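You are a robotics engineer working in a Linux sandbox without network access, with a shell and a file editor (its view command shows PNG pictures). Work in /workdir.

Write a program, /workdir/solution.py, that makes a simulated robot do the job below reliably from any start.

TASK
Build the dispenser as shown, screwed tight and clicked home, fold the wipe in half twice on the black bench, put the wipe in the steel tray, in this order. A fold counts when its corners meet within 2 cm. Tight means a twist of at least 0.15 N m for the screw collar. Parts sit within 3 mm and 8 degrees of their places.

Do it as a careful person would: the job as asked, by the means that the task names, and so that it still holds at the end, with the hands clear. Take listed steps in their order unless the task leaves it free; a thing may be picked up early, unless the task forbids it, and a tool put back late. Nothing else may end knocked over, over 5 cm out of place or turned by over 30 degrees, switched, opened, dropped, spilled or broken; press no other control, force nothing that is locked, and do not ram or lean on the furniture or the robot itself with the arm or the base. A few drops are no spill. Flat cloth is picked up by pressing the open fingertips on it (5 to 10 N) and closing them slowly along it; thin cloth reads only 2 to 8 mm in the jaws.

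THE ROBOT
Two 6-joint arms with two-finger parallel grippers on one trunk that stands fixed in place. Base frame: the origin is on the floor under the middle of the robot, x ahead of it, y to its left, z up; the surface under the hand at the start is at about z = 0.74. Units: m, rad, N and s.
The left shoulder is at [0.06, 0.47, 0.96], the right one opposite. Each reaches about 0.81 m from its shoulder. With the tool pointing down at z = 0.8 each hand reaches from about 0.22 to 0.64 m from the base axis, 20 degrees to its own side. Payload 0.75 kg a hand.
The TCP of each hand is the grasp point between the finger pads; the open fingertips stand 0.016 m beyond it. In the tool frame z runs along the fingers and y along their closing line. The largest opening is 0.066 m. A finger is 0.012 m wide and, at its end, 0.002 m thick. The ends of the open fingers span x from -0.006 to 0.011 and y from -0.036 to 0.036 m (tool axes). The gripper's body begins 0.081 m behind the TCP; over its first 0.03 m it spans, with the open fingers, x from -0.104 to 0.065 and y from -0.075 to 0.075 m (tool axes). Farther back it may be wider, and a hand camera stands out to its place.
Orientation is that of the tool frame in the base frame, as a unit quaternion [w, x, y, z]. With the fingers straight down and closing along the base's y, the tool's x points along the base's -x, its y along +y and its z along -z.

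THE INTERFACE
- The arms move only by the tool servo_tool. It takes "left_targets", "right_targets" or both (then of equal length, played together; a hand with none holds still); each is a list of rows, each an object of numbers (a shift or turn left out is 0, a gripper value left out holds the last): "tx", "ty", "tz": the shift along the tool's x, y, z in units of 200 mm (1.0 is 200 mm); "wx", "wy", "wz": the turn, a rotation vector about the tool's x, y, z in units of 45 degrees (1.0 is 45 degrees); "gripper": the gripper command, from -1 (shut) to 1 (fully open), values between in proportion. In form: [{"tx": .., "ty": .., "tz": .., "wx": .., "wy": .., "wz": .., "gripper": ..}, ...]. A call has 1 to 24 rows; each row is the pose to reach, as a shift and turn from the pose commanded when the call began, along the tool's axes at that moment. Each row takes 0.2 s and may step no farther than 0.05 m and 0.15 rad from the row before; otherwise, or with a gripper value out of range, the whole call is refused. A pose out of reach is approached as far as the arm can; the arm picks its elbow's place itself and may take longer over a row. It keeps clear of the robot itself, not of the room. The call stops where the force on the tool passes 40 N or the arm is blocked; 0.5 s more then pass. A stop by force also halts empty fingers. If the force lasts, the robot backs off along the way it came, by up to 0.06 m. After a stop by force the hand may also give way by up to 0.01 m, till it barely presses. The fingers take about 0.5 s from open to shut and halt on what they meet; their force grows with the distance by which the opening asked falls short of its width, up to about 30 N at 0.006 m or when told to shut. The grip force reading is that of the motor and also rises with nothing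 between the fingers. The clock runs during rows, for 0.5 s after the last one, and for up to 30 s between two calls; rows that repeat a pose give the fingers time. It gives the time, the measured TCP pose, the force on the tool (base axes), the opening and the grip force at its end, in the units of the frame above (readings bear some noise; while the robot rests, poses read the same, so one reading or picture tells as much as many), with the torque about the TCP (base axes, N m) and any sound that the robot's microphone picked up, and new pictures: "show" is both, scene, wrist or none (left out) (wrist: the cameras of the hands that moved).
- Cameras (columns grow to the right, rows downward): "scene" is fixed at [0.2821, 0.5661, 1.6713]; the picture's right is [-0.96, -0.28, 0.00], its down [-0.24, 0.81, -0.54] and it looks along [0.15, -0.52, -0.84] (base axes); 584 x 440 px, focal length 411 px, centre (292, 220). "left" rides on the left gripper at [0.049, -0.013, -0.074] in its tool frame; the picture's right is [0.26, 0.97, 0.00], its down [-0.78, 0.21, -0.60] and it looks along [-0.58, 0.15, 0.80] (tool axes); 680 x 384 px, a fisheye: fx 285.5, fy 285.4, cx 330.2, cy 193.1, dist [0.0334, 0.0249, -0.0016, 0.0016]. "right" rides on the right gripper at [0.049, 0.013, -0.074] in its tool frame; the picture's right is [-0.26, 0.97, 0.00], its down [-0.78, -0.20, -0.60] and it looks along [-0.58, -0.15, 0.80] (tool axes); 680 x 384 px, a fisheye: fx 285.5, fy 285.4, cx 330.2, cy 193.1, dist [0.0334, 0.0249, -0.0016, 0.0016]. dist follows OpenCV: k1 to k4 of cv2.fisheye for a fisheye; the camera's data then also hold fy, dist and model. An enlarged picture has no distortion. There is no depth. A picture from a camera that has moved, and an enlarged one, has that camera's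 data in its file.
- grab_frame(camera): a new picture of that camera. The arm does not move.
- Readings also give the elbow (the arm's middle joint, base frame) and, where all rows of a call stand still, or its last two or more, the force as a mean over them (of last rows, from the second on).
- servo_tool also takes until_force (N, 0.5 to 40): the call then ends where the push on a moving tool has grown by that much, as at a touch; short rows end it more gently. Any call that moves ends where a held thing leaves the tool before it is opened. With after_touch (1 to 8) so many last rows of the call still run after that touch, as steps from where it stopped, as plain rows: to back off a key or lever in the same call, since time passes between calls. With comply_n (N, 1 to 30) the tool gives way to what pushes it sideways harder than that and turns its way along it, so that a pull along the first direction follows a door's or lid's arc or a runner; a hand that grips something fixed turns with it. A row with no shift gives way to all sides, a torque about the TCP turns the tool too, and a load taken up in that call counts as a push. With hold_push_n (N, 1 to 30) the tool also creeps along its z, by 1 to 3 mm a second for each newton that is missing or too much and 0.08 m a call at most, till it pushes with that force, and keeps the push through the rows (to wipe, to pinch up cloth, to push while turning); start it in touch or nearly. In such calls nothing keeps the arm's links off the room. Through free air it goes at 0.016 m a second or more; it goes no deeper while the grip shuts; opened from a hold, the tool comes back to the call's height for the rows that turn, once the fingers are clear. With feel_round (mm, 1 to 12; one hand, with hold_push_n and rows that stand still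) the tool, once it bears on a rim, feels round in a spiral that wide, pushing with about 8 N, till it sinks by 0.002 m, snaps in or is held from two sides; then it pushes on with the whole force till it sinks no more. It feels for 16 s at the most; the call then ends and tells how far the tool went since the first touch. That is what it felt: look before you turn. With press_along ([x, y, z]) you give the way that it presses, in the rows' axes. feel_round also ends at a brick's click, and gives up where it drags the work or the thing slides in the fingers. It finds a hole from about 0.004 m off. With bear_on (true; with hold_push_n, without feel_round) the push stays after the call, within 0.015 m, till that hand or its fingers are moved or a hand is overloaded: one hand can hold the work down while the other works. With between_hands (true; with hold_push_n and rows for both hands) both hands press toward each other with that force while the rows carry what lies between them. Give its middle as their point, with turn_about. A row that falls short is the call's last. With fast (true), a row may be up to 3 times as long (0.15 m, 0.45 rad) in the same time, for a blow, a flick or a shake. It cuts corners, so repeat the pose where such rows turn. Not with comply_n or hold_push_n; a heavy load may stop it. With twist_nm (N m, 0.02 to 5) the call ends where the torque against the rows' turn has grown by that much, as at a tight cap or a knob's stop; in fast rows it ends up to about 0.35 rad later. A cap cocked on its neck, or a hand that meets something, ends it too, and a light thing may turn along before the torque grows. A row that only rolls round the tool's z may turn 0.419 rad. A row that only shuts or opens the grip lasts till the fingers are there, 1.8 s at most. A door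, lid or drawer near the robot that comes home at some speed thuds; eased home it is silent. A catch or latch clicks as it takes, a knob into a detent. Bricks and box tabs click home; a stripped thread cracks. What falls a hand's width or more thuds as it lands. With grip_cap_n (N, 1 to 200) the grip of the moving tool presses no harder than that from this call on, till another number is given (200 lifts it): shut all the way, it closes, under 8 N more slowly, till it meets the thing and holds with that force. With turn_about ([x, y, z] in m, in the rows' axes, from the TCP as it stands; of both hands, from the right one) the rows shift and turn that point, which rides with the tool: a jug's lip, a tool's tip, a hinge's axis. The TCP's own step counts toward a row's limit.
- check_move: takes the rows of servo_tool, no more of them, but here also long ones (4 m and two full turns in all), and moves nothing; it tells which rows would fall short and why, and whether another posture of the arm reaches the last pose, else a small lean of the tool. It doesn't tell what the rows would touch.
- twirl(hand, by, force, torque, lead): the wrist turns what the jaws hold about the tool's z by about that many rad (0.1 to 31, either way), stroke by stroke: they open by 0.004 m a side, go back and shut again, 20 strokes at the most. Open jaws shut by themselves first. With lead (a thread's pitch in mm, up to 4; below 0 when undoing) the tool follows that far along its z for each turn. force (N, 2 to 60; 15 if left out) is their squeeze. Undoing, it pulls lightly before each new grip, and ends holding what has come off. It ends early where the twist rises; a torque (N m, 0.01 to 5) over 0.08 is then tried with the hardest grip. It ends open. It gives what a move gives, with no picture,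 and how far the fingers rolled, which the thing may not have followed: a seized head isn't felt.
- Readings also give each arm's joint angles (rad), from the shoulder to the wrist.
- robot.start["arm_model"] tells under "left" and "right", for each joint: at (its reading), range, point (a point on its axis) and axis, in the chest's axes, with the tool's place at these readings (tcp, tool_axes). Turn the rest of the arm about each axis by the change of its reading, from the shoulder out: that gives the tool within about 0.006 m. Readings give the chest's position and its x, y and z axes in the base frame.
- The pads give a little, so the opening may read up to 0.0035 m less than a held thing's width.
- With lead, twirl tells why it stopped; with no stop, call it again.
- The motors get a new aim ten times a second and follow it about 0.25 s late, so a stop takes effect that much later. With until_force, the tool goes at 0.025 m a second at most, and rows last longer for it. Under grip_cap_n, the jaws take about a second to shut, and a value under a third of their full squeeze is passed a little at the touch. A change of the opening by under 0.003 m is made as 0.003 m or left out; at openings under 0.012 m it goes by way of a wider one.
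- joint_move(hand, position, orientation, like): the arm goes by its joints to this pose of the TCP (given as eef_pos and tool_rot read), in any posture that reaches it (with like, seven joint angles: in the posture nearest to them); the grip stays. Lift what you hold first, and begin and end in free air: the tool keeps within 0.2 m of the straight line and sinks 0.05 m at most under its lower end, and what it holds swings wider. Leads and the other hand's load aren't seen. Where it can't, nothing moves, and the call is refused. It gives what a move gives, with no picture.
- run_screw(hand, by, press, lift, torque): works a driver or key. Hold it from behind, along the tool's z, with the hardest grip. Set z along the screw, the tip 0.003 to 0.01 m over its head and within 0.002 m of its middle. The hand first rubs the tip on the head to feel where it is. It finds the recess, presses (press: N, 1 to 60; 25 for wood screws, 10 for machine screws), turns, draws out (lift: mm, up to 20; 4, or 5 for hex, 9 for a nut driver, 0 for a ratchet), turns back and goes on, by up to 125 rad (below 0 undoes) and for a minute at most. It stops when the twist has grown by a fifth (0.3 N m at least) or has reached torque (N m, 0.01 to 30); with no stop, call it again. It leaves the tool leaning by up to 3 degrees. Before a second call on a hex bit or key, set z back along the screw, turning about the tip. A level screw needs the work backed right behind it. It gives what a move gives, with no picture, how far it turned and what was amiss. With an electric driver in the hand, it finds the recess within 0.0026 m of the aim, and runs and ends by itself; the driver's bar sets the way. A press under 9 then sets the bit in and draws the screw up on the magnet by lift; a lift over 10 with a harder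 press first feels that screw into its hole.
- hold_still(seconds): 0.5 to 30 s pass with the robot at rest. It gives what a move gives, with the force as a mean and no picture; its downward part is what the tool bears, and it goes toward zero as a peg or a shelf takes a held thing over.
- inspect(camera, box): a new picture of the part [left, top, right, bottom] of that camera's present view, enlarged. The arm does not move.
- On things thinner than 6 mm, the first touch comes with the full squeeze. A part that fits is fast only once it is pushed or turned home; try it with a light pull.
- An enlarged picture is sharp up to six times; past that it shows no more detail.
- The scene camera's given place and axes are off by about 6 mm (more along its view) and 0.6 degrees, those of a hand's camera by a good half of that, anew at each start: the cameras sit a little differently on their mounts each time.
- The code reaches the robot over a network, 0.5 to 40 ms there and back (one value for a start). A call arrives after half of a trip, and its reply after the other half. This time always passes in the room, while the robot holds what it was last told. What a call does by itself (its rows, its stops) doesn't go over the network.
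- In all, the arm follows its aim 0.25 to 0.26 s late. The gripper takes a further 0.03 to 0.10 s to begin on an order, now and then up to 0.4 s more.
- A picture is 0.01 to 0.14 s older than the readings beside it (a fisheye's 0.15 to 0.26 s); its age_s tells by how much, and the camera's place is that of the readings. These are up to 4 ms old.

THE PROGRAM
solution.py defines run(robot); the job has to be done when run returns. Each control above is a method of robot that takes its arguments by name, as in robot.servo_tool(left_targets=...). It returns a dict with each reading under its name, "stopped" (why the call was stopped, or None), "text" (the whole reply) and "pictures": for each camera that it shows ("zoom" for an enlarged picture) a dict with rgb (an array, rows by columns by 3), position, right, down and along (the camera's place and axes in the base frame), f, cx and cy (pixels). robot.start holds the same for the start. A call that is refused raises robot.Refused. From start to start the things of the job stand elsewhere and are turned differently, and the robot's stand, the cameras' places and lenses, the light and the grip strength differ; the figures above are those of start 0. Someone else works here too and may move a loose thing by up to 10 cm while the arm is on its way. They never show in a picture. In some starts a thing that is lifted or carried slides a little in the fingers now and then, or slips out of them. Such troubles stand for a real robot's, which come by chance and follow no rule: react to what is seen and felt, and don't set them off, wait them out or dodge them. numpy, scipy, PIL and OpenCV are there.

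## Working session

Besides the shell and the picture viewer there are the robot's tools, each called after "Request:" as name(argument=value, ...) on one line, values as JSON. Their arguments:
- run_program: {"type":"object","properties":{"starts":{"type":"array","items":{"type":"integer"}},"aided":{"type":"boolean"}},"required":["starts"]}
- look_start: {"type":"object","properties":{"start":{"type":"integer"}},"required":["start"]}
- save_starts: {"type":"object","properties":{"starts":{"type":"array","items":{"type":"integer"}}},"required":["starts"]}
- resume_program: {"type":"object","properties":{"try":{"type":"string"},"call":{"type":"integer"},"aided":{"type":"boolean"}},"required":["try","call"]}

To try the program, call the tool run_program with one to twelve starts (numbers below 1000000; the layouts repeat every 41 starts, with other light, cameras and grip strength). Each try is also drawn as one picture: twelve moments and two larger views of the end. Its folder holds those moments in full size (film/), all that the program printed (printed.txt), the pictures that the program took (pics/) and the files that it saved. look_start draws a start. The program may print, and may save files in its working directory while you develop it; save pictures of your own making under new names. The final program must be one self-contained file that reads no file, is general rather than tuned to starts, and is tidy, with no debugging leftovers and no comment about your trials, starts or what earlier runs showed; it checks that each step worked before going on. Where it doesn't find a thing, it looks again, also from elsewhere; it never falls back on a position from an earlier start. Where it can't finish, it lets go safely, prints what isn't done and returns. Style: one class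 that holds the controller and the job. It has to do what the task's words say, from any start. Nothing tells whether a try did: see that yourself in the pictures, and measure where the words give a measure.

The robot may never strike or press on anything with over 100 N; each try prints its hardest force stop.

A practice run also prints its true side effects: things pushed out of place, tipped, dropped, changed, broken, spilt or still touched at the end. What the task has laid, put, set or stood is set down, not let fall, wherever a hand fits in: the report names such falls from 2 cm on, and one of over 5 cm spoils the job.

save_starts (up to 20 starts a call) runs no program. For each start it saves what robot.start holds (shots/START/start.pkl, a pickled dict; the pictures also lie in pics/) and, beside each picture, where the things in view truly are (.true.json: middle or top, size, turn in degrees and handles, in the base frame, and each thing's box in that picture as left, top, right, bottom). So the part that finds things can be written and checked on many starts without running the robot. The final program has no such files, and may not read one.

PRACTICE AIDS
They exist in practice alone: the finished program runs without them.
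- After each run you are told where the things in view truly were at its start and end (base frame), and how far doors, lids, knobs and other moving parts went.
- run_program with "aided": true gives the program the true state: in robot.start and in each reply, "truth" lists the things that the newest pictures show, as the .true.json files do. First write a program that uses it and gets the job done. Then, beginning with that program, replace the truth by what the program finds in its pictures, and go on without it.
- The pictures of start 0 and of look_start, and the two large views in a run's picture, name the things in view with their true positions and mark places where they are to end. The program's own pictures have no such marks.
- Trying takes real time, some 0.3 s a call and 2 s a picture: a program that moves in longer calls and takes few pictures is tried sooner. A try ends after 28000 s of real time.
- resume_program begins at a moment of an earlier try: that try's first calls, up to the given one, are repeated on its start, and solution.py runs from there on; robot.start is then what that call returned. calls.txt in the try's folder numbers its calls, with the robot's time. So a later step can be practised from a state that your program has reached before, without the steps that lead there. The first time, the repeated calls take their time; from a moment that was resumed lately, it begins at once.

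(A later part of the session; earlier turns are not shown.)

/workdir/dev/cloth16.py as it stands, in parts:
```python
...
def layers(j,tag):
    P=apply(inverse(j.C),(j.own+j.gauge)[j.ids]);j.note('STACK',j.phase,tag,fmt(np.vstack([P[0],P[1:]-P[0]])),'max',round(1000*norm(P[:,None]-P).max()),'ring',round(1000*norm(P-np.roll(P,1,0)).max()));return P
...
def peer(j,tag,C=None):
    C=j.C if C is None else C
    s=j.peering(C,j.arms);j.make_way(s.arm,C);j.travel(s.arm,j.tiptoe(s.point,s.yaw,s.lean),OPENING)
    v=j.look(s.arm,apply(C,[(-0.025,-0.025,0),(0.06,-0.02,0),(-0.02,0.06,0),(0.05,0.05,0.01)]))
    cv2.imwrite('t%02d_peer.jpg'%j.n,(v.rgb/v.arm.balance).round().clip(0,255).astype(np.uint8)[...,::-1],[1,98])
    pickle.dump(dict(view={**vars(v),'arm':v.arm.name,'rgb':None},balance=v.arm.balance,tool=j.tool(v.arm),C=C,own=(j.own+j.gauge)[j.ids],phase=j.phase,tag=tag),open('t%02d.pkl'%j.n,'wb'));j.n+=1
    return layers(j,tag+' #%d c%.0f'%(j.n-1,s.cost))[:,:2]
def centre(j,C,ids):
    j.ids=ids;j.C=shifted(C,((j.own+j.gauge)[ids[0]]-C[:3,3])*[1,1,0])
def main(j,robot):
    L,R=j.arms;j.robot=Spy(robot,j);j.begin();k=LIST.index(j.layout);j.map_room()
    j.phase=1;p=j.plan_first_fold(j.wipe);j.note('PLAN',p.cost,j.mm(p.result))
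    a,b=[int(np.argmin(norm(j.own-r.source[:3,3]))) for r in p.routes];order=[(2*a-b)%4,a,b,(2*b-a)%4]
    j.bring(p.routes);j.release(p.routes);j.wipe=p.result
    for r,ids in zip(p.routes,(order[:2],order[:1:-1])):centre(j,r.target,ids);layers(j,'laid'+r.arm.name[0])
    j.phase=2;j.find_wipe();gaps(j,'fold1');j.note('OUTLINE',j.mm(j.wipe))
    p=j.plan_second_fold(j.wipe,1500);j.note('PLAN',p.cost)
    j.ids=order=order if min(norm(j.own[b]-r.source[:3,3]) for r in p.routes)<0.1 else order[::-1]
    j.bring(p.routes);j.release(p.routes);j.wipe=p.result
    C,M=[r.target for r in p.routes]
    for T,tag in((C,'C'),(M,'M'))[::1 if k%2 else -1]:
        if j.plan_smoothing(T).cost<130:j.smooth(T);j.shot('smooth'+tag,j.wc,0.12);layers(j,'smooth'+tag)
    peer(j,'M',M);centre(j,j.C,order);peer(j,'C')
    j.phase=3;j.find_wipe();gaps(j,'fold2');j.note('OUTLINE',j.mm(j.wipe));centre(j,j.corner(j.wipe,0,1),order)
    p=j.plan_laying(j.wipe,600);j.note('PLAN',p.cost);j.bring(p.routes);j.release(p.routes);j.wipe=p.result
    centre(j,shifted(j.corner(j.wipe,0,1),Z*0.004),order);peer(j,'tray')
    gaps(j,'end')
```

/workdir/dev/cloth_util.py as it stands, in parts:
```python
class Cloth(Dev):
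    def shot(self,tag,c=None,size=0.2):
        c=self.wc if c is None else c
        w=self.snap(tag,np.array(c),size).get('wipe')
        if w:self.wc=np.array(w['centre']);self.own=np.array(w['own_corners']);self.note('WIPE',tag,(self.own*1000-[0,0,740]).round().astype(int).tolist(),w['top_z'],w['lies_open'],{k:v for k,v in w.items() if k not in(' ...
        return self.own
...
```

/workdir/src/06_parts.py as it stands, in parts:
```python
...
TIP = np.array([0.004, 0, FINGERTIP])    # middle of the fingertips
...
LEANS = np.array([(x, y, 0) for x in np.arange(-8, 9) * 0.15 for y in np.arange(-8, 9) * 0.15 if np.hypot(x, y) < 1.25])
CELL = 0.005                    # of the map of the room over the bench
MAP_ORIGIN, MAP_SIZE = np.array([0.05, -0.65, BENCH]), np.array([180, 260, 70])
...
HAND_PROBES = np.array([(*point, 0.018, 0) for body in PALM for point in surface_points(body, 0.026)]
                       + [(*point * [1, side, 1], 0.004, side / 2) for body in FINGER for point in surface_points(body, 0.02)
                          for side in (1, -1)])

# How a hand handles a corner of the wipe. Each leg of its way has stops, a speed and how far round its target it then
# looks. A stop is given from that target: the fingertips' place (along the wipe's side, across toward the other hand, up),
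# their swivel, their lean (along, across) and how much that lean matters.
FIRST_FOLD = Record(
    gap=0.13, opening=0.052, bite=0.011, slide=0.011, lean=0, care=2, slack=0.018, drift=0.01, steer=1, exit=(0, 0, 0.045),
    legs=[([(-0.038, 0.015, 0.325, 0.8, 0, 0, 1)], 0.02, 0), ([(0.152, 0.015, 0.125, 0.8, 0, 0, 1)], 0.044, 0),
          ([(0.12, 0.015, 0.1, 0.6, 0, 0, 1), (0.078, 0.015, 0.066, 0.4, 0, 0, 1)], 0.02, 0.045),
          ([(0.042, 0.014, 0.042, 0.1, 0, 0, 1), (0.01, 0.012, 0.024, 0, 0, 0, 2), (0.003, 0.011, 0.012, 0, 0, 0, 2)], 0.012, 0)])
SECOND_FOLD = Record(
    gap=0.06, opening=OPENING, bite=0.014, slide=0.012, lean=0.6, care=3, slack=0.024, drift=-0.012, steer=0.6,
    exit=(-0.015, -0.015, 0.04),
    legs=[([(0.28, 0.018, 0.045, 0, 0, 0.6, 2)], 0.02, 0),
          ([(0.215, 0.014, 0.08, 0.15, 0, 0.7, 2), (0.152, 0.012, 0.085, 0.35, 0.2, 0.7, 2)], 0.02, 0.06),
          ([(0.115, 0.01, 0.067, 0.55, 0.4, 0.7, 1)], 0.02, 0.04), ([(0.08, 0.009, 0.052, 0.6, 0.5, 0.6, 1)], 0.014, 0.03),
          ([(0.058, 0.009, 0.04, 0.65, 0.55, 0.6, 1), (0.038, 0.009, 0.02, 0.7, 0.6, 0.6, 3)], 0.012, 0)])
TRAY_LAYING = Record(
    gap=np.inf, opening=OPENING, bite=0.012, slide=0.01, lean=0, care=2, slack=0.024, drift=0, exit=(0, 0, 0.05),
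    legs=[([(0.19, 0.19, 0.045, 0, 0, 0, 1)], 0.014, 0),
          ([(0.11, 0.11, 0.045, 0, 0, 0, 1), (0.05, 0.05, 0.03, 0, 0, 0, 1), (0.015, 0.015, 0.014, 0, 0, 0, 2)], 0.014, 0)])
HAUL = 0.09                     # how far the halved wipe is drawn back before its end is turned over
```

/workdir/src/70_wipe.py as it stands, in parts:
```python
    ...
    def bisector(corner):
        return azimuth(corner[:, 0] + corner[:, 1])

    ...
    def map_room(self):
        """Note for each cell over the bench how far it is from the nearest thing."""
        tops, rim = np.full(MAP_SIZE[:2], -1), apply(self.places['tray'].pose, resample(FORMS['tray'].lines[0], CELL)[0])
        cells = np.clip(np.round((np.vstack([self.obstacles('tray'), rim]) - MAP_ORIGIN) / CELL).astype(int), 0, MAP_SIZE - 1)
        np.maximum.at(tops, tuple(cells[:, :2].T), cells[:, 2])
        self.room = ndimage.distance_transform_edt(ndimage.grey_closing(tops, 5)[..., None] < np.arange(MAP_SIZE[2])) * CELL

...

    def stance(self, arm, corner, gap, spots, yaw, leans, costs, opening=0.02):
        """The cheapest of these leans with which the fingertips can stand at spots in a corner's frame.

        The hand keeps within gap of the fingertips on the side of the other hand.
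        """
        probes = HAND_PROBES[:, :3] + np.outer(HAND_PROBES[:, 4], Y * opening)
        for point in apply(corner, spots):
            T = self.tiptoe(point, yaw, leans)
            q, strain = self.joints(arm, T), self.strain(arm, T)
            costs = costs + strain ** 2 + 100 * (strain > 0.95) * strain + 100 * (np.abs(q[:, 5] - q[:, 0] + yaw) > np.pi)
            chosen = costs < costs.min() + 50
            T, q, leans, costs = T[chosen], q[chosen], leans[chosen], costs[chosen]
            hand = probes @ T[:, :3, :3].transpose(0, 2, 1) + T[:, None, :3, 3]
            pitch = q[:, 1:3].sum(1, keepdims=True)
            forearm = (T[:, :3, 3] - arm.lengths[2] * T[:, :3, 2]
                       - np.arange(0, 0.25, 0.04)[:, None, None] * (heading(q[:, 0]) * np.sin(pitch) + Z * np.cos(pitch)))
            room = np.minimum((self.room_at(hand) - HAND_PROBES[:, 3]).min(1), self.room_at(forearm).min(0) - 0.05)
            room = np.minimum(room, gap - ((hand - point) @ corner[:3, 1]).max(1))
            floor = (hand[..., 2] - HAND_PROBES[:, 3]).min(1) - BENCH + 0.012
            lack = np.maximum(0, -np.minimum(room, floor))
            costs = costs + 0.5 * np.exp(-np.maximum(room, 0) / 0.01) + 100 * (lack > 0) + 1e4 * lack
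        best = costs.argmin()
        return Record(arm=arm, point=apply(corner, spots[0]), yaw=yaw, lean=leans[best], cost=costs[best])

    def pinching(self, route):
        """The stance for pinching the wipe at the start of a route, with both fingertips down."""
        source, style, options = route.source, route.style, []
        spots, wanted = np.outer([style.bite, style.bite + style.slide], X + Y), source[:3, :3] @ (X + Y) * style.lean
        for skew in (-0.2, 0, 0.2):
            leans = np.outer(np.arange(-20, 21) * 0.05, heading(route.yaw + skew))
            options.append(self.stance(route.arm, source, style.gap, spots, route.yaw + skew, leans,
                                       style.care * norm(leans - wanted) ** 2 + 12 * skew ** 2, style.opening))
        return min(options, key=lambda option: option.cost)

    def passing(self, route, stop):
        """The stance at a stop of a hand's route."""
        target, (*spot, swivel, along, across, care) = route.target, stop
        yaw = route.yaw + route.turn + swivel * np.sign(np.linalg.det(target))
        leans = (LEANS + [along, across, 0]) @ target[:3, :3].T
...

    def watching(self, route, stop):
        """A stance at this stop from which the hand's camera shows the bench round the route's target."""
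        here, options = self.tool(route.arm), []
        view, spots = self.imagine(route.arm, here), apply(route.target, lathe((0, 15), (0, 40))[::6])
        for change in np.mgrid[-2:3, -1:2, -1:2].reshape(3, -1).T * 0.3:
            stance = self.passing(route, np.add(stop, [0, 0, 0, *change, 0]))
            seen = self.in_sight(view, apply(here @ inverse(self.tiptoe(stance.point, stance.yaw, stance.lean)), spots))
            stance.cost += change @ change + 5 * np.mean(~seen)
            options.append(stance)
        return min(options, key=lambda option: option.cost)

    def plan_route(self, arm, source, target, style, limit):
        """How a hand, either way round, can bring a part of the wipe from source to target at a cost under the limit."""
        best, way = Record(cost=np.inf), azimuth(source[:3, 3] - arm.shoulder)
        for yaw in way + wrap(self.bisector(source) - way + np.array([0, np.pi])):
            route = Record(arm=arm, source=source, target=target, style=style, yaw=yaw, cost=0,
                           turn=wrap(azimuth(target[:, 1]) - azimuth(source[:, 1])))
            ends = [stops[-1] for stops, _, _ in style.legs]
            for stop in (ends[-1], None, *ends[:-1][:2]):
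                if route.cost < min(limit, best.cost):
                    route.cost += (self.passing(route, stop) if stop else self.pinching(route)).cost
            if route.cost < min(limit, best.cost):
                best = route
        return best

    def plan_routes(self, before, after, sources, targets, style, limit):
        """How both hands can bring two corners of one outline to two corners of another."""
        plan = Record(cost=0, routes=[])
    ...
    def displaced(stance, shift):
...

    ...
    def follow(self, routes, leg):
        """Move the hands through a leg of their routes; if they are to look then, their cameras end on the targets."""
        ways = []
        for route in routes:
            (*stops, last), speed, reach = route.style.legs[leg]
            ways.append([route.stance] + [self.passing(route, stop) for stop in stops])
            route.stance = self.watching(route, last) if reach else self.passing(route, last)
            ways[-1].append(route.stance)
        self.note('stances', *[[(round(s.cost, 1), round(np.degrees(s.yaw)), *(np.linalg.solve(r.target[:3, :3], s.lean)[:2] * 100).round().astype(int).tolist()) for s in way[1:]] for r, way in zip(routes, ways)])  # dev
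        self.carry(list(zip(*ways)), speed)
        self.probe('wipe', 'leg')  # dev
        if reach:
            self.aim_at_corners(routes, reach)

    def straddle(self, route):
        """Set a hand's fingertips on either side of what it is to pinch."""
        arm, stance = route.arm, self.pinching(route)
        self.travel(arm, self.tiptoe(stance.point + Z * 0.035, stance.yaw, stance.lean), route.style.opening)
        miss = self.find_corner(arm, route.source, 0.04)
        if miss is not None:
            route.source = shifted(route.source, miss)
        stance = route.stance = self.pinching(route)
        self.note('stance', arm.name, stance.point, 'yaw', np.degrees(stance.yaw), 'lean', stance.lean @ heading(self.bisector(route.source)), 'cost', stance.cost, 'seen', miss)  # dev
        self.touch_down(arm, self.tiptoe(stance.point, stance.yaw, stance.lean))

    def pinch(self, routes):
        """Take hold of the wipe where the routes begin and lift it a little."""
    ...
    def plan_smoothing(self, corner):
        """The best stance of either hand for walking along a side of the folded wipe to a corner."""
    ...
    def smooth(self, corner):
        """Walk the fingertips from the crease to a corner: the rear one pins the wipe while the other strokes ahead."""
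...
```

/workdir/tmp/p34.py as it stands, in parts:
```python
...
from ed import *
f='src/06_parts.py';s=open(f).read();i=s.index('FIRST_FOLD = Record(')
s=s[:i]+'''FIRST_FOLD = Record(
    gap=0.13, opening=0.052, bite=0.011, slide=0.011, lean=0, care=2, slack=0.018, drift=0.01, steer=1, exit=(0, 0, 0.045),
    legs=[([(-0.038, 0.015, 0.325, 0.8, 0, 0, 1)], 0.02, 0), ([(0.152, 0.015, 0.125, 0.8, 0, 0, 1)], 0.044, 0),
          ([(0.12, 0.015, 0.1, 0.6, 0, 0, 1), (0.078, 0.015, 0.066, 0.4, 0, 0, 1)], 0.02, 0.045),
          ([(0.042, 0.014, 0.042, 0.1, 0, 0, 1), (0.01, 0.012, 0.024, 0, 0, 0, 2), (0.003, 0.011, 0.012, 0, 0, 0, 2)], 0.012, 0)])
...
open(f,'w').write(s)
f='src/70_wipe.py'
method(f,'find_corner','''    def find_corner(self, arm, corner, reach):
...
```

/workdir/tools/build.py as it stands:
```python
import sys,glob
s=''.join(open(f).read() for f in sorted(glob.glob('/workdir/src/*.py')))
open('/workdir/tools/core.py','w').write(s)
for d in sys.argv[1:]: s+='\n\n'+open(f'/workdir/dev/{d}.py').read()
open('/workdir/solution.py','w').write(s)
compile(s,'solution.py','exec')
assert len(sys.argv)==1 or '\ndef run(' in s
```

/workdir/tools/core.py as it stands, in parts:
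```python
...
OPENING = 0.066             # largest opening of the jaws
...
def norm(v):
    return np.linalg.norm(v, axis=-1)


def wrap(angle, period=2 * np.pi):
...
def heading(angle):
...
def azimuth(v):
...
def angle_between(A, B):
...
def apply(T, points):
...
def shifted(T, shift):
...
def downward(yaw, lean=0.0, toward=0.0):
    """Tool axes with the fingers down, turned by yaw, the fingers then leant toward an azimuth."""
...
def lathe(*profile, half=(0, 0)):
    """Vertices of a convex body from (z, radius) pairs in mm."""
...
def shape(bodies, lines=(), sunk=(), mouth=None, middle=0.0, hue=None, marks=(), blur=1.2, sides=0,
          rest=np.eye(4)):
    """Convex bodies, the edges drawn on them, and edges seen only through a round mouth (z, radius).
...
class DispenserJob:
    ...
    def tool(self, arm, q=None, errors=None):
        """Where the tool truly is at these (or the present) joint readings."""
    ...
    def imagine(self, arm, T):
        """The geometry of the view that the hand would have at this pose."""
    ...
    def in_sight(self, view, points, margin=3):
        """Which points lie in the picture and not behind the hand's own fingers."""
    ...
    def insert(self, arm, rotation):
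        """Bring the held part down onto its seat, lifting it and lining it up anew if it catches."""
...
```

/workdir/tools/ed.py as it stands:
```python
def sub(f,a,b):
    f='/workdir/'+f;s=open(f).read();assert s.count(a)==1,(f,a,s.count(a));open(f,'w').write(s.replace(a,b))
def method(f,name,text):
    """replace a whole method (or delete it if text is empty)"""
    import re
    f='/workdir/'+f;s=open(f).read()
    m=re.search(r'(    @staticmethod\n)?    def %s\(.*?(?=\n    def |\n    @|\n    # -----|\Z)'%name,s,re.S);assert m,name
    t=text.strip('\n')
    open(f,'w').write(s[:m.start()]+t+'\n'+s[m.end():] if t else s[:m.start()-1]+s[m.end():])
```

View /workdir/tmp/m.jpg

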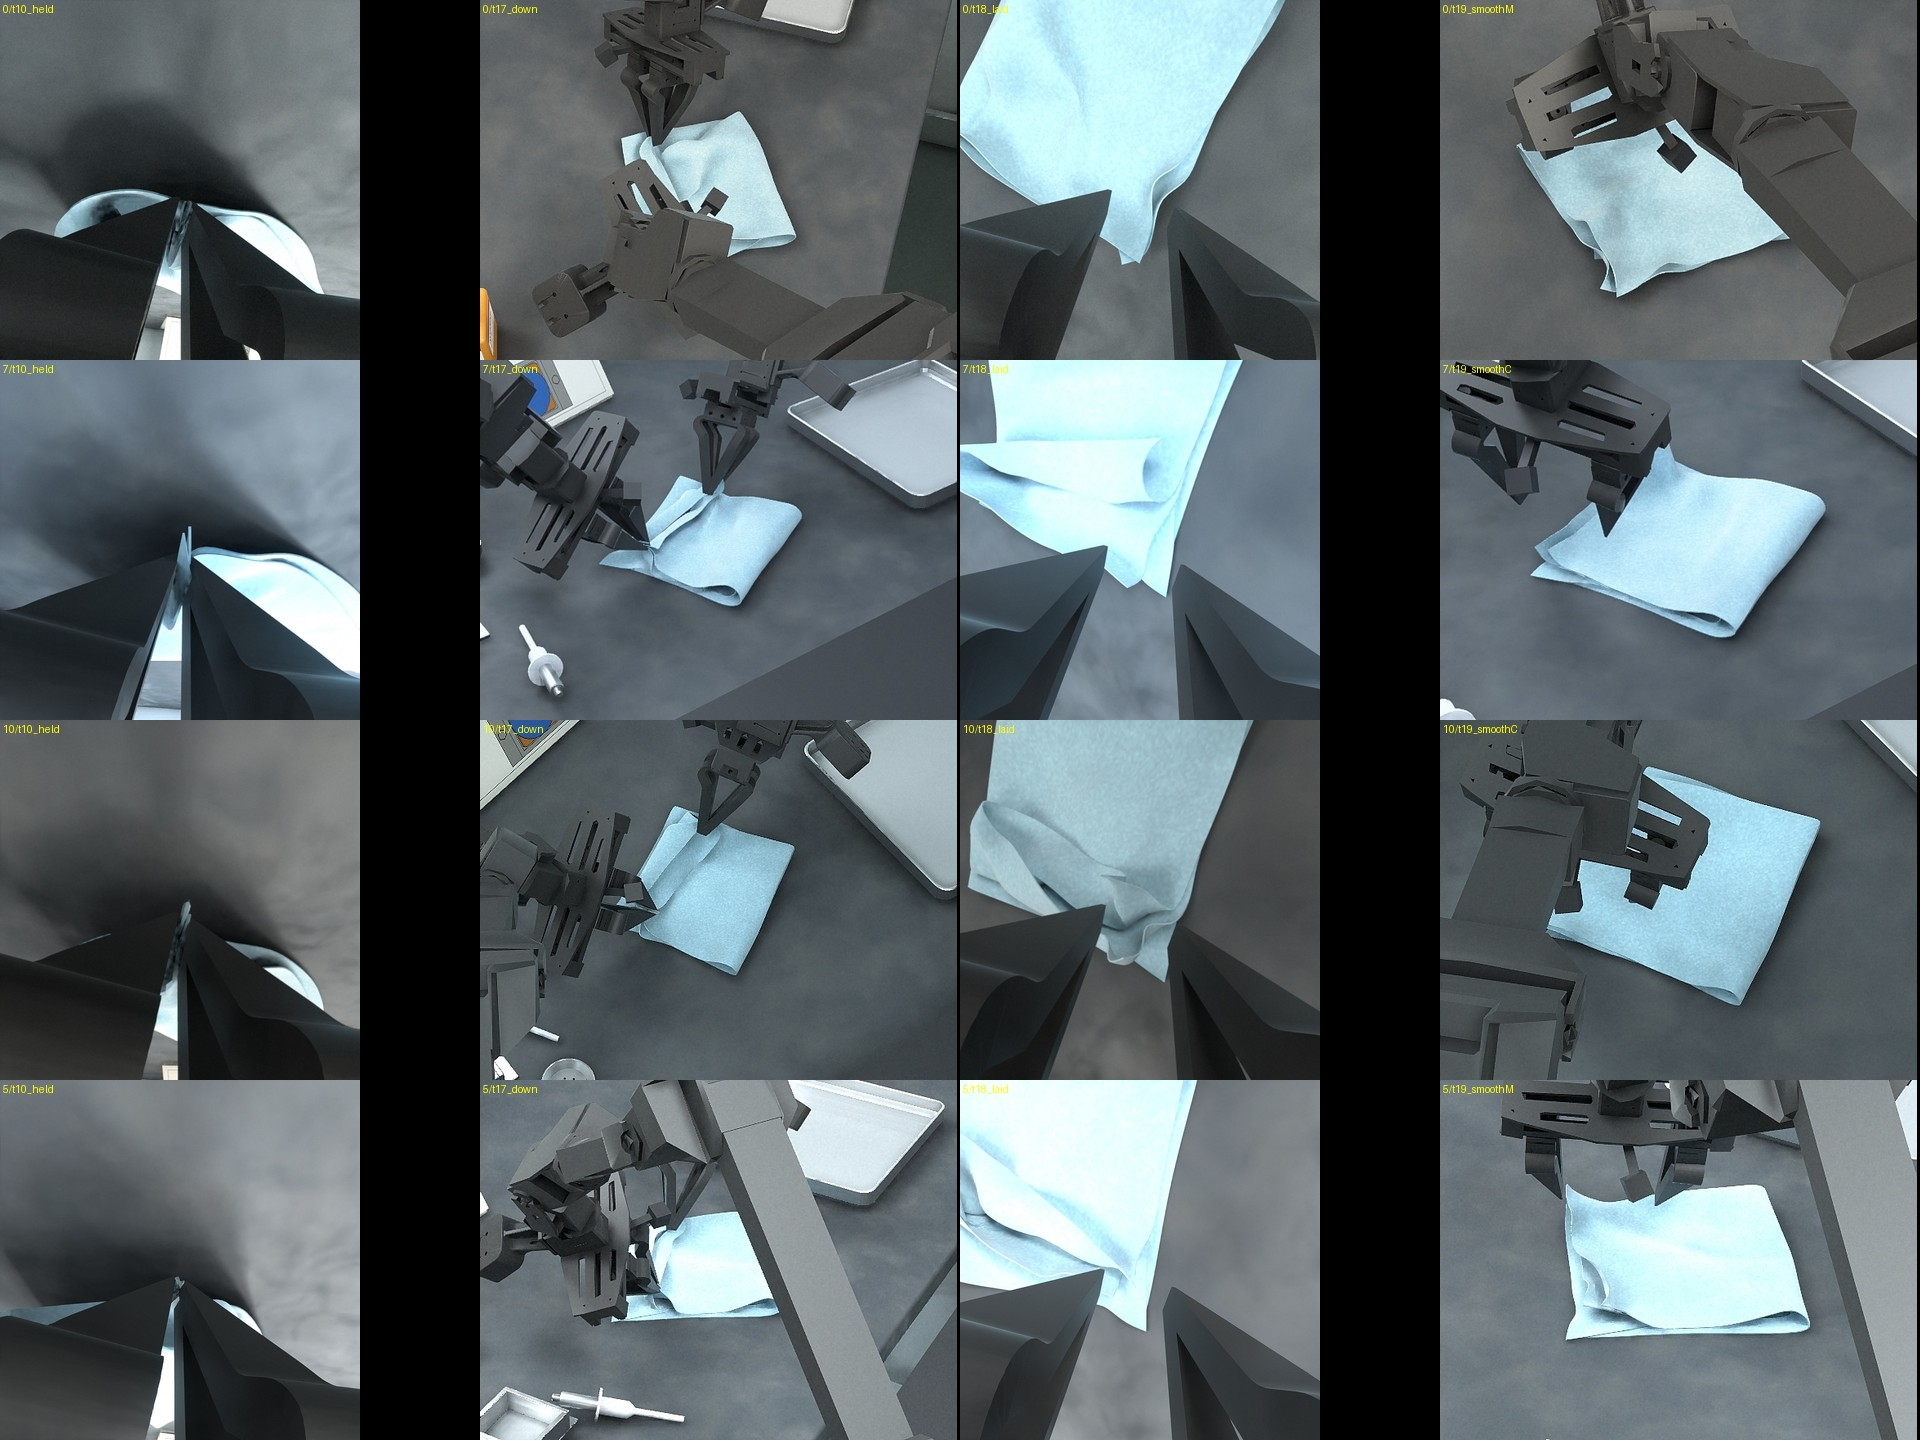

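```bash
cd /workdir && for s in 0 3 5 9 18 7 8 10 16 4 15 2; do echo "== $s $(awk '/OUTLINE/{n++} n==0' runs/034_start$s/log.txt | grep -E "stance " | sed -E 's/.*stance (.).*lean (\S+).*/\1 \2/' | tr '\n' ' ') $(awk '/OUTLINE/{n++} n==0' runs/034_start$s/log.txt | grep stances | tail -1 | grep -oE '\S+ \S+\)\)' | tr '\n' ' ')"; awk '/OUTLINE/{n++} n==0' runs/034_start$s/log.txt | grep -E "AT 1 (down|laid)|SEEN" | cut -d' ' -f3- | sed -E 's/AT 1 //; s/ w .*//; s/laid (.) tip \([^)]*\)/laid \1/; s/corners //; s/SEEN (.)\S* vision/\1/; s/ +/ /g; s/\.[0-9]?//g' | tr '\n' ';'; echo; grep '!!' runs/034_start$s/log.txt | cut -c1-90 | head -3; done; sed -n '/def look/,/def chart/p' src/30_vision.py | head -120
```

```text
== 0 l 0.0500 r 0.0000  15 0)) 0 0)) 
l [3 8] truth [7 8 2 ];r [-3 -8] truth [-5 -6 1 ];down l tip (4 15 12) (0 8 16) (6 2 1);down r tip (3 12 10) (-9 5 8) (-9 -1 1);laid l (-2 10 6) (7 2 1);laid r (-8 6 2) (-9 -1 1);
== 3 l 0.0000 r 0.0500  30 0)) 0 0)) 
l [ 1 12] truth [ 2 13 1 ];r [21 -5] truth [32 -6 1 ];down l tip (8 15 14) (-2 6 15) (1 3 1);down r tip (4 12 11) (-7 4 14) (11 3 1);laid l (-1 9 5) (1 3 1);laid r (-1 4 1) (10 4 1);
== 5 l 0.0500 r -0.0500  30 0)) 0 0)) 
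l [ 4 12] truth [ 7 10 1 ];r [ -7 -11] truth [-11 -9 1 ];down l tip (4 14 6) (1 8 7) (5 1 1);down r tip (3 12 9) (-4 8 2) (-11 1 1);laid l (4 4 3) (5 1 1);laid r (-13 13 1) (-11 1 1);
83 161s   !! servo_tool stopped in row 9 (right hand): the force on the tool passed its li
84 162s   !! servo_tool stopped in row 4 (right hand): the force on the tool passed its li
== 9 l 0.0000 r 0.0000  30 0)) 0 15)) 
l [-6 11 ] truth [-4 11 1 ];r [-17 -9] truth [-16 -10 1 ];down l tip (7 17 12) (-1 8 15) (4 3 1);down r tip (3 13 13) (-7 3 10) (-9 -2 1);laid l (-7 6 1) (4 3 1);laid r (-8 1 2) (-9 -2 1);
== 18 l -0.0500 r -0.1000  30 0)) 0 0)) 
l [16 20] truth [18 19 1 ];r [ 8 -19] truth [ 8 -19 1 ];down l tip (8 16 13) (0 5 7) (3 3 1);down r tip (3 11 12) (2 21 1) (-5 -2 1);laid l (-8 3 1) (3 3 1);laid r (10 28 2) (-5 -2 1);
105 199s   !! servo_tool right hand out of reach, approached as far as the arm can: row 1 
== 7 l 0.0000 r 0.0000  30 0)) 0 0)) 
l [ 0 14] truth [ 1 13 1 ];r [ -7 -14] truth [ -9 -12 1 ];down l tip (8 16 15) (0 6 16) (3 2 1);down r tip (4 12 12) (-8 4 12) (-9 0 1);laid l (0 -2 4) (3 2 1);laid r (-16 11 2) (-9 0 1);
77 157s   !! servo_tool stopped in row 8 (right hand): the force on the tool passed its li
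78 159s   !! servo_tool stopped in row 5 (right hand): the force on the tool passed its li
== 8 l -0.4900 r -0.3430  45 0)) 0 15)) 
l [ 23 -16] truth [ 25 -17 1 ];r [-6 15] truth [-6 19 1 ];down l tip (10 17 13) (15 5 2) (-2 -4 1);down r tip (4 12 14) (-2 6 18) (-2 6 1);laid l (40 29 10) (-1 -3 1);laid r (0 6 2) (-2 5 1);
77 157s   !! servo_tool stopped in row 8 (right hand): the force on the tool passed its li
78 158s   !! servo_tool stopped in row 4 (right hand): the force on the tool passed its li
== 10 l 0.0000 r -0.0500  30 0)) 0 0)) 
l [-0 11] truth [ 3 11 1 ];r [ -9 -12] truth [-11 -10 1 ];down l tip (4 15 6) (-1 9 7) (2 1 1);down r tip (4 12 11) (-7 5 10) (-11 1 1);laid l (-1 6 3) (2 1 1);laid r (-8 9 3) (-11 1 1);
== 16 l 0.1000 r 0.0500  45 0)) 0 0)) 
l [18 0] truth [20 -0 1 ];r [ 2 -0] truth [3 1 1 ];down l tip (9 19 12) (-1 7 5) (3 1 1);down r tip (2 14 15) (-7 4 18) (-9 0 1);laid l (1 1 1) (3 1 1);laid r (-10 16 3) (-9 1 1);
== 4 l -0.0500 r 0.0500  30 0)) 0 0)) 
l [ 6 13] truth [ 6 14 1 ];r [ -0 -13] truth [ 0 -13 1 ];down l tip (5 15 9) (-6 6 12) (2 3 1);down r tip (4 12 11) (-5 1 14) (-5 -2 1);laid l (-12 7 4) (2 3 1);laid r (-6 2 9) (-5 -2 1);
75 153s   !! servo_tool stopped in row 8 (right hand): the force on the tool passed its li
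76 154s   !! servo_tool stopped in row 5 (right hand): the force on the tool passed its li
== 15 l 0.0500 r -0.0500  45 0)) 0 0)) 
l [10 14] truth [12 13 1 ];r [ -2 -14] truth [ -4 -11 1 ];down l tip (8 14 14) (1 5 16) (4 -2 1);down r tip (5 13 10) (-6 7 10) (-14 4 1);laid l (-2 4 7) (4 -2 1);laid r (-7 8 6) (-14 4 1);
73 153s   !! servo_tool stopped in row 13 (right hand): the force on the tool passed its l
== 2 l 0.1000 r 0.0000  30 0)) 0 0)) 
l [14 -5] truth [18 -4 1 ];r [-16 5] truth [-16 7 1 ];down l tip (6 14 13) (0 14 25) (4 1 1);down r tip (3 12 11) (-1 4 13) (-4 2 1);laid l (0 9 16) (4 1 1);laid r (1 12 2) (-4 2 1);
    def look(self, arm, points=None):
        """A picture from the resting hand, enlarged round these points if any are given."""
        if not arm.rested:
            self.call('hold_still', seconds=0.5)
            arm.rested = True
        if points is None:
            return self.make_view(arm, self.robot.grab_frame(camera=arm.name)['pictures'][arm.name])
        whole = self.imagine(arm, self.tool(arm))
        limit = np.array(whole.rgb.shape[1::-1])
        pixels = np.clip(self.project(whole, points), 0, limit)
        half = np.clip(np.ptp(pixels, axis=0).max() / 2 + 18, 56, limit[1] / 2)
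        middle = np.clip((pixels.min(0) + pixels.max(0)) / 2, half, limit - half)
        reply = self.robot.inspect(camera=arm.name, box=np.r_[middle - half, middle + half].round().tolist())
        return self.make_view(arm, reply['pictures']['zoom'])

    def imagine(self, arm, T):
        """The geometry of the view that the hand would have at this pose."""
        q = self.joints(arm, T)
        return Record(**{**vars(arm.lens), 'q': q, 'width': arm.width, 'pose': self.camera(arm, q)})

    @staticmethod
    def white_balance(rgb):
        """Gains that take the colour cast out of a picture of mostly grey things."""
        pixels = rgb[(rgb.min(2) > 35) & (rgb.max(2) < 160)].astype(np.float32)
        return 1 / np.median(pixels / pixels.mean(1, keepdims=True), axis=0)

    def camera(self, arm, q=None, errors=None):
        """Where the hand's camera truly is."""
        errors = arm.errors if errors is None else errors
        return self.tool(arm, q, errors) @ turned(shifted(arm.mount, errors[9:12]), errors[12:15])

    @staticmethod
    def project(view, points):
        p = apply(inverse(view.pose), points)
        if view.dist is None:
            return p[..., :2] / np.maximum(p[..., 2:], 1e-6) * view.focal + view.centre
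        angle = np.arctan2(norm(p[..., :2]), p[..., 2])
        bent = angle * np.polyval([*view.dist[::-1], 1.0], angle ** 2)
        return unit(p[..., :2]) * bent[..., None] * view.focal + view.centre

    @staticmethod
    def rays(view, pixels):
        """Directions (base axes) in which these pixels look."""
        p = (np.asarray(pixels, float) - view.centre) / view.focal
        if view.dist is None:
            angle = np.arctan(norm(p))
        else:
            table = np.linspace(0, 1.5, 600)
            angle = np.interp(norm(p), table * np.polyval([*view.dist[::-1], 1.0], table ** 2), table)
        local = np.concatenate([unit(p) * np.sin(angle)[..., None], np.cos(angle)[..., None]], axis=-1)
        return local @ view.pose[:3, :3].T

    def on_plane(self, view, pixels, height):
        rays, eye = self.rays(view, pixels), view.pose[:3, 3]
        return eye + rays * ((height - eye[2]) / np.minimum(rays[..., 2:], -0.02))

    def in_sight(self, view, points, margin=3):
        """Which points lie in the picture and not behind the hand's own fingers."""
        pixels = self.project(view, points)
        rows, columns = view.rgb.shape[:2]
        seen = np.all((pixels > margin) & (pixels < np.array([columns, rows]) - 1 - margin), axis=-1)
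        seen &= unit(points - view.pose[:3, 3]) @ view.pose[:3, 2] > np.cos(1.08)
        to_tool = inverse(self.tool(view.arm, view.q))
        local, eye = apply(to_tool, points), apply(to_tool, view.pose[:3, 3])
        for side in (1, -1):
            for planes in FINGER_FACES:
                mirror, gap = np.array([1, side, 1]), Y * view.width / 2
                seen &= ~pierces(planes, local * mirror - gap, eye * mirror - gap, skin=-0.001)
        return seen

    @staticmethod
    def tint(rgb, hue):
        """How strongly (0 to 1) pixels have a hue, given as (degrees, tolerance)."""
        hsv = cv2.cvtColor(np.asarray(rgb, np.float32), cv2.COLOR_RGB2HSV)
        near = np.clip(2 - np.abs(wrap(hsv[..., 0] - hue[0], 360)) / hue[1] * 1.5, 0, 1)
        return near * hsv[..., 1] * hsv[..., 2] / (hsv[..., 2] + 15)

    # ------------------------------------------------------------------ fitting shapes to pictures

    def edges(self, view, form, T, others=(), count=130):
        """Visible edge points of a shape, their tangents (both in its frame), and which of them outline it."""
        eye = apply(inverse(T), view.pose[:3, 3])
        axes = turn(swing(Z, unit(form.middle - eye)))
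        spacing = 2 * np.pi * form.size / count
        pieces = []
        for body in form.bodies:
            flat = (body - eye) @ axes
            hull = cv2.convexHull((flat[:, :2] / flat[:, 2:] * 1000).astype(np.float32), returnPoints=False)[:, 0]
            pieces.append(resample(body[hull], spacing))
        pieces += [resample(line, spacing) for line in form.lines + form.sunk]
        source = np.concatenate([np.full(len(points), i) for i, (points, _) in enumerate(pieces)])
        points, tangents = (np.vstack(each) for each in zip(*pieces))
        seen, outline = np.ones(len(points), bool), source < len(form.bodies)
        for i, planes in enumerate(form.faces):
            seen &= ~pierces(planes, points, eye)
            outline &= (source == i) | ~pierces(planes, points, eye, skin=-0.0003, behind=1.0)
        if form.sunk:
            height, radius = form.mouth
            through = points + (eye - points) * ((height - points[:, 2]) / (eye[2] - points[:, 2]))[:, None]
            sunk = source >= len(form.bodies) + len(form.lines)
            seen[sunk] = (norm(through[sunk, :2]) < radius) & (eye[2] > height)
        placed = apply(T, points)
        seen &= self.in_sight(view, placed)
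        for other, place in others:
            local = inverse(place)
            for planes in other.faces:
                seen &= ~pierces(planes, apply(local, placed), apply(local, view.pose[:3, 3]))
        return Record(points=points[seen], tangents=tangents[seen], outline=outline[seen], source=source[seen])

    def edge_pixels(self, view, edges, T):
        """Where edge points fall in the picture, and their normals, which point outward on the outline."""
        pixels = self.project(view, apply(T, edges.points))
        along = unit(self.project(view, apply(T, edges.points + edges.tangents * 1e-4)) - pixels)
        return pixels, np.c_[along[:, 1], -along[:, 0]]

    def search(self, view, form, guesses, reach, others=()):
        """Slide each guessed pose over the picture, by up to reach; give the one that meets the edges best."""
        eye = view.pose[:3, 3]
        scale = view.focal[0] / norm(apply(guesses[0], form.middle) - eye)
        shrink = min(1.0, 1 / (scale * max(0.0005, reach / 30)))
```

```bash
cd /workdir && for s in 0 3 5 9 18 7 8 10 16 4 15 2; do awk '/OUTLINE/{n++} n==1' runs/034_start$s/log.txt | grep -E "TIPS (set|shut)|stance |touch|AT 2 set" | cut -d' ' -f3- | python3 -c "
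import sys,re,numpy as np
L=sys.stdin.read().split('\n');T=[];o='';f={}
for l in L:
    v=[float(x) for x in re.findall(r'-?\d+\.?\d*',l)]
    if l.startswith('TIPS'):T.append(np.reshape(v[:6],(2,3)));w=v[6:]
    elif l.startswith('stance'):o+='%s yaw %d lean %.2f seen %s '%(l[7],v[3],v[4],np.round(v[6:8]))
    elif l.startswith('touch') and len(T)==0:f[l[6]]=round(v[-1])
print($s,o,f,(T[1]-T[0]).astype(int).tolist(),w)
"; done; grep -E "^(7[5-9]) " runs/034_start7/calls.txt | cut -c1-300; grep '!!' runs/034_start7/log.txt | cut -c1-330
```

```text
0 l yaw -3 lean 0.55 seen [1. 2.] r yaw -82 lean 0.69 seen [-4.  3.]  {'l': 7, 'r': 9} [[4, -2, -1], [5, 8, -1]] [3.2, 1.8]
3 l yaw -10 lean 0.60 seen [-3.  2.] r yaw -92 lean 0.49 seen [-4. -1.]  {'l': 10, 'r': 7} [[8, -3, 0], [1, 10, 0]] [2.2, 1.4]
5 l yaw -9 lean 0.39 seen [-3.  1.] r yaw -110 lean 0.70 seen [-1. -2.]  {'l': 9, 'r': 2} [[8, -6, -1], [-1, 13, 0]] [2.0, 2.5]
9 l yaw -7 lean 0.39 seen [0. 1.] r yaw -109 lean 0.70 seen [0. 6.]  {'l': 9, 'r': 4} [[11, -4, 0], [0, 17, 0]] [3.0, 3.4]
18 l yaw -28 lean 0.49 seen [0. 2.] r yaw -108 lean 0.30 seen [-2. -1.]  {'l': 8, 'r': 6} [[16, -2, 0], [7, 9, 0]] [2.3, 2.0]
7 l yaw -31 lean 0.49 seen [] r yaw -110 lean 0.70 seen [-0.  1.]  {'l': 9, 'r': 9} [[13, -3, 0], [2, 9, 0]] [3.4, 3.4]
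8 l yaw -21 lean 0.60 seen [] r yaw -98 lean 0.69 seen [1. 1.]  {'l': 7, 'r': 9} [[11, -3, 0], [3, 13, 0]] [3.1, 2.2]
10 l yaw -19 lean 0.45 seen [-2.  1.] r yaw -109 lean 0.30 seen [-1. -2.]  {'l': 9, 'r': 8} [[7, -8, 0], [4, 18, 0]] [2.2, 1.9]
16 l yaw -21 lean 0.55 seen [ 2. -0.] r yaw -111 lean 0.30 seen [-0. -1.]  {'l': 8, 'r': 7} [[17, -5, 0], [5, 17, 0]] [3.7, 2.0]
4 l yaw -28 lean 0.44 seen [-0.  1.] r yaw -95 lean 0.54 seen [0. 1.]  {'l': 6, 'r': 7} [[13, -3, 0], [0, 13, 0]] [2.0, 2.7]
15 l yaw -31 lean 0.49 seen [-2.  3.] r yaw -109 lean 0.70 seen [-0.  3.]  {'l': 7, 'r': 4} [[15, -2, -1], [2, 11, -1]] [3.1, 1.9]
2 l yaw -7 lean 0.60 seen [-1.  2.] r yaw -97 lean 0.40 seen [-1.  0.]  {'l': 9, 'r': 8} [[12, -3, -1], [4, 9, 0]] [2.6, 2.5]
75 154.1 s servo_tool
76 155.2 s servo_tool
77 157.3 s servo_tool
78 158.7 s servo_tool
79 159.8 s servo_tool
77 157s   !! servo_tool stopped in row 8 (right hand): the force on the tool passed its limit at 40 N (the readings are from after the stop); the commanded pose is now the measured one
78 159s   !! servo_tool stopped in row 5 (right hand): the force on the tool passed its limit at 40 N (the readings are from after the stop); the commanded pose is now the measured one
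```

```bash
cd /workdir && cp src/70_wipe.py tmp/70_wipe_034.py && cp src/06_parts.py tmp/06_parts_034.py && cat > tmp/p35.py <<'EOF'
import sys,re;sys.path.insert(0,'tools')
from ed import *
f='src/06_parts.py';s=open(f).read();i=s.index('# How a hand handles')
s=s[:i]+'''# How a hand handles a corner of the wipe. Each leg of its way has stops, a speed and how far round its target it then
# looks. A stop is given from that target: the fingertips' place (along the wipe's side, across toward the other hand, up),
# how far the corner should have swivelled and turned over since it was pinched, and how much that matters.
FIRST_FOLD = Record(
    gap=0.13, opening=0.052, bite=0.012, slide=0.011, lean=0, slack=0.018, drift=0.014, steer=1, exit=(0, 0, 0.045),
    legs=[([(-0.038, 0.016, 0.325, 0.8, 0, 1)], 0.02, 0), ([(0.152, 0.016, 0.125, 0.8, 0, 1)], 0.044, 0),
          ([(0.12, 0.016, 0.1, 0.6, 0, 1), (0.078, 0.016, 0.066, 0.4, 0, 1)], 0.02, 0.045),
          ([(0.042, 0.016, 0.042, 0.1, 0, 1), (0.016, 0.015, 0.024, 0, 0, 2), (0.009, 0.015, 0.012, 0, 0, 2)], 0.012, 0)])
SECOND_FOLD = Record(
    gap=0.05, opening=OPENING, bite=0.014, slide=0.012, lean=0.5, slack=0.024, drift=0, steer=0.8, exit=(-0.02, -0.02, 0.04),
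    legs=[([(0.28, 0.021, 0.045, 0, 0.4, 2)], 0.02, 0),
          ([(0.215, 0.021, 0.08, 0, 0.9, 2), (0.152, 0.021, 0.095, 0, 1.4, 2)], 0.02, 0.06),
          ([(0.085, 0.021, 0.066, 0, 2.2, 2)], 0.02, 0.04),
          ([(0.05, 0.021, 0.04, 0, 3, 2), (0.024, 0.021, 0.015, 0, 3, 2)], 0.012, 0)])
TRAY_LAYING = Record(
    gap=np.inf, opening=OPENING, bite=0.012, slide=0.01, lean=0, slack=0.024, drift=0, exit=(0, 0, 0.05),
    legs=[([(0.19, 0.19, 0.045, 0, 0, 1)], 0.014, 0),
          ([(0.11, 0.11, 0.045, 0, 0, 1), (0.05, 0.05, 0.03, 0, 0, 1), (0.015, 0.015, 0.014, 0, 0, 2)], 0.014, 0)])
HAUL = 0.09                     # how far the halved wipe is drawn back before its end is turned over
'''
s=s.replace("CELL = 0.005 ","TILTS = Rotation.from_rotvec(np.cross(LEANS, Z)).as_matrix()\nCELL = 0.005 ")
open(f,'w').write(s)
f='src/70_wipe.py'
method(f,'tiptoe','''    @staticmethod
    def tiptoe(point, yaws, leans):
        """Tool poses with the fingertips at a point; a lean is a level vector, as long as the fingers lean that way."""
        T = np.zeros((*np.shape(leans)[:-1], 4, 4)) + np.eye(4)
        turns = Rotation.from_rotvec(np.cross(leans, Z)) * Rotation.from_rotvec(np.multiply.outer(yaws, Z))
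        T[..., :3, :3] = turns.as_matrix() @ downward(0)
        return shifted(T, point - T[..., :3, :3] @ TIP + Z * 0.005 * np.abs(T[..., 2, :1]))
''')
sub(f,"def stance(self, arm, corner, gap, spots, yaw, leans, costs, opening=0.02):\n        \"\"\"The cheapest of these leans with","def stance(self, arm, corner, gap, spots, yaws, leans, costs, opening=0.02):\n        \"\"\"The cheapest of these yaws and leans with")
sub(f,"""        probes = HAND_PROBES[:, :3] + np.outer(HAND_PROBES[:, 4], Y * opening)
        for point in apply(corner, spots):
            T = self.tiptoe(point, yaw, leans)""","""        probes, yaws = HAND_PROBES[:, :3] + np.outer(HAND_PROBES[:, 4], Y * opening), yaws + np.zeros(len(leans))
        for point in apply(corner, spots):
            T = self.tiptoe(point, yaws, leans)""")
sub(f,"q[:, 0] + yaw) > np.pi)","q[:, 0] + yaws) > np.pi)")
sub(f,"T, q, leans, costs = T[chosen], q[chosen], leans[chosen], costs[chosen]","T, q, yaws, leans, costs = (each[chosen] for each in (T, q, yaws, leans, costs))")
sub(f,"yaw=yaw, lean=leans[best]","yaw=yaws[best], lean=leans[best]")
method(f,'pinching','''    def pinching(self, route):
        """The stance for pinching the wipe at the start of a route, with both fingertips down."""
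        style, (skews, tilts) = route.style, np.mgrid[-0.2:0.2:3j, -1:1:41j].reshape(2, -1)
        spots, leans = np.outer([style.bite, style.bite + style.slide], X + Y), heading(route.yaw + skews) * tilts[:, None]
        costs = 2.5 * norm(leans - heading(self.bisector(route.source)) * style.lean) ** 2 + 12 * skews ** 2
        return self.stance(route.arm, route.source, style.gap, spots, route.yaw + skews, leans, costs, style.opening)
''')
method(f,'passing','''    def passing(self, route, stop, twists=(0,), watch=False):
        """The stance at a stop of a hand's route; with watch, its camera shows the bench round the target."""
        target, pinch, (*spot, swivel, over, care) = route.target, route.pinch, stop
        side = np.sign(np.linalg.det(target))
        wanted = (turn(Z * (route.turn + side * swivel)) @ turn(np.cross(Z, route.source[:3, 0]) * over)
                  @ self.tiptoe(0, pinch.yaw, pinch.lean)[:3, :3])
        rest, rough = downward(0) @ wanted.T @ TILTS, pinch.yaw + route.turn + side * (swivel + over / 2)
        yaws = np.add.outer(twists, rough + wrap(azimuth(rest[:, 0] + np.cross(rest[:, 1], Z)) - rough)).ravel()
        leans = np.tile(LEANS, (len(twists), 1))
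        T = self.tiptoe(apply(target, spot), yaws, leans)
        costs = care * np.arccos(np.clip((np.sum(T[:, :3, :3] * wanted, (1, 2)) - 1) / 2, -1, 1)) ** 2
        if watch:
            here, around = self.tool(route.arm), apply(target, lathe((0, 15), (0, 40))[::6])
            around = apply(here, (around - T[:, None, :3, 3]) @ T[:, :3, :3]).reshape(-1, 3)
            costs -= 5 * self.in_sight(self.imagine(route.arm, here), around).reshape(len(T), -1).mean(1)
        stance = self.stance(route.arm, target, route.style.gap, [spot], yaws, leans, costs)
        stance.rest = np.degrees(angle_between(self.tiptoe(0, stance.yaw, stance.lean), wanted))  # dev
        return self.displaced(stance, target[:3, 0] * route.style.drift * (stance.lean @ target[:3, 0]))
''')
method(f,'watching','')
method(f,'plan_route','''    def plan_route(self, arm, source, target, style, limit):
        """How a hand, either way round, can bring a part of the wipe from source to target at a cost under the limit."""
        best, way = Record(cost=np.inf), azimuth(source[:3, 3] - arm.shoulder)
        for yaw in way + wrap(self.bisector(source) - way + np.array([0, np.pi] * (limit > 0))):
            route = Record(arm=arm, source=source, target=target, style=style, yaw=yaw,
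                           turn=wrap(azimuth(target[:, 1]) - azimuth(source[:, 1])))
            route.pinch, ends = self.pinching(route), [stops[-1] for stops, _, _ in style.legs]
            route.cost = route.pinch.cost
            route.cost += self.bias(route)  # dev
            for stop in (ends[-1], *ends[:-1][:2]):
                if route.cost < min(limit, best.cost):
                    route.cost += self.passing(route, stop).cost
            if route.cost < min(limit, best.cost):
                best = route
        return best
'''.replace('(limit > 0)','int(limit > 0)'))
sub(f,"""            ways.append([route.stance] + [self.passing(route, stop) for stop in stops])
            route.stance = self.watching(route, last) if reach else self.passing(route, last)
""","""            ways.append([route.stance] + [self.passing(route, stop, TWISTS) for stop in stops])
            route.stance = self.passing(route, last, TWISTS, reach > 0)
""")
sub(f,"round(s.cost, 1), round(np.degrees(s.yaw))","round(s.cost), round(s.rest), round(np.degrees(s.yaw))")
sub(f,"stance = route.stance = self.pinching(route)","stance = route.stance = route.pinch = self.pinching(route)")
sub('src/06_parts.py',"CELL = 0.005 ","TWISTS = np.arange(-3, 4) * 0.25\nCELL = 0.005 ")
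open(f,'a').write("    def bias(self, route): return 0  # dev\n")
EOF
python tmp/p35.py && python - <<'EOF'
s=open('dev/cloth16.py').read()
a=s.index("    for T,tag in((C")
s=s[:a]+'''    j.shot('laid',j.wc,0.12)
    for T,tag in((C,'C'),(M,'M')):
        if j.plan_smoothing(T).cost<130:j.smooth(T);j.shot('smooth'+tag,j.wc,0.12);layers(j,'smooth'+tag)
    centre(j,j.C,order);peer(j,'C')
def bias(j,r):
    return 3.*(r.style is SECOND_FOLD and r.arm is j.left and np.cos(r.yaw-j.bisector(r.source))*j.cam>0)
Cloth.bias=bias
'''
s=s.replace("j.map_room()","j.map_room();j.cam=1 if k%3 else -1")
open('dev/cloth17.py','w').write(s)
EOF
export OMP_NUM_THREADS=1 OPENBLAS_NUM_THREADS=1; python tools/build.py cache util cloth_util spy cloth17 && (time python tools/dry.py 0 & python tools/dry.py 7; wait) 2>&1 | tail -5; grep -hE "PLAN|stance|Error" tmp/dry/0/log.txt tmp/dry/7/log.txt | cut -c1-160
```

```text
real	0m36.471s
user	0m35.812s
sys	0m0.208s
4 6s PLAN 26.9920 ((525 125 0) (311 -89 0) (413 -192 0) (628 23 0))
7 10s stance left [0.318 0.115 0.74 ] yaw -47.4029 lean 0.0500 cost 0.0582 seen None
16 22s stance right [ 0.309 -0.162  0.74 ] yaw 42.4355 lean 0.0000 cost 0.0751 seen None
25 36s stances ((0 26 -136 42 21)) ((0 12 45 0 21))
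26 41s stances ((1 49 -135 85 0)) ((0 12 45 0 21))
27 43s stances ((1 42 -124 74 11) (-4 37 -141 42 0)) ((0 12 34 0 21) (-4 44 65 -11 11))
32 47s stances ((1 35 -95 64 0) (1 29 -90 53 11) (1 22 -90 42 0)) ((0 9 5 11 11) (0 0 -1 0 0) (0 0 -1 0 0))
51 76s PLAN 23.9744
54 81s stance left [ 0.354 -0.104  0.74 ] yaw -11.4592 lean 0.7841 cost 205.7961 seen [ 21. -17.   0.]
63 94s stance right [ 0.415 -0.17   0.74 ] yaw 90.0000 lean 0.6500 cost 0.4911 seen None
72 107s stances ((1 13 -7 11 53)) ((0 5 85 -11 53))
73 109s stances ((0 14 9 11 53) (-3 55 2 -11 53)) ((0 5 77 32 53) (-3 62 98 0 64))
78 114s stances ((1 28 46 85 85)) ((4 113 57 -42 42))
83 120s stances ((4 80 133 64 85) (5 87 134 53 74)) ((10 120 -148 -74 74) (12 132 -108 -64 42))
4 7s PLAN 29.6050 ((515 128 0) (301 -86 0) (403 -189 0) (617 26 0))
7 11s stance left [0.287 0.131 0.74 ] yaw -42.8114 lean 0.0000 cost 0.1335 seen None
17 24s stance right [ 0.3   -0.147  0.74 ] yaw 47.2316 lean 0.0500 cost 0.0650 seen None
26 37s stances ((0 27 -136 42 21)) ((0 9 45 0 21))
27 42s stances ((1 50 -136 85 21)) ((0 9 45 0 21))
28 45s stances ((1 43 -125 74 11) (-4 50 -156 42 21)) ((0 9 34 0 21) (-4 43 65 11 11))
33 49s stances ((0 24 -96 42 0) (0 19 -91 32 11) (0 19 -91 32 11)) ((0 6 5 11 11) (0 6 0 11 11) (0 6 0 11 11))
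52 77s PLAN 26.7085
55 82s stance left [ 0.333 -0.087  0.74 ] yaw -11.4592 lean 0.5880 cost 1.8149 seen None
64 95s stance right [ 0.415 -0.17   0.74 ] yaw 90.0000 lean 0.6500 cost 0.4299 seen None
73 108s stances ((0 16 -10 32 53)) ((0 5 85 -11 53))
74 110s stances ((0 16 16 42 42) (-3 54 -6 11 53)) ((0 5 77 32 53) (-3 59 85 -11 53))
79 115s stances ((1 44 59 64 106)) ((4 113 57 -42 42))
84 121s stances ((5 88 56 53 95) (6 98 79 53 53)) ((9 120 -148 -74 74) (11 130 -150 -74 53))
```

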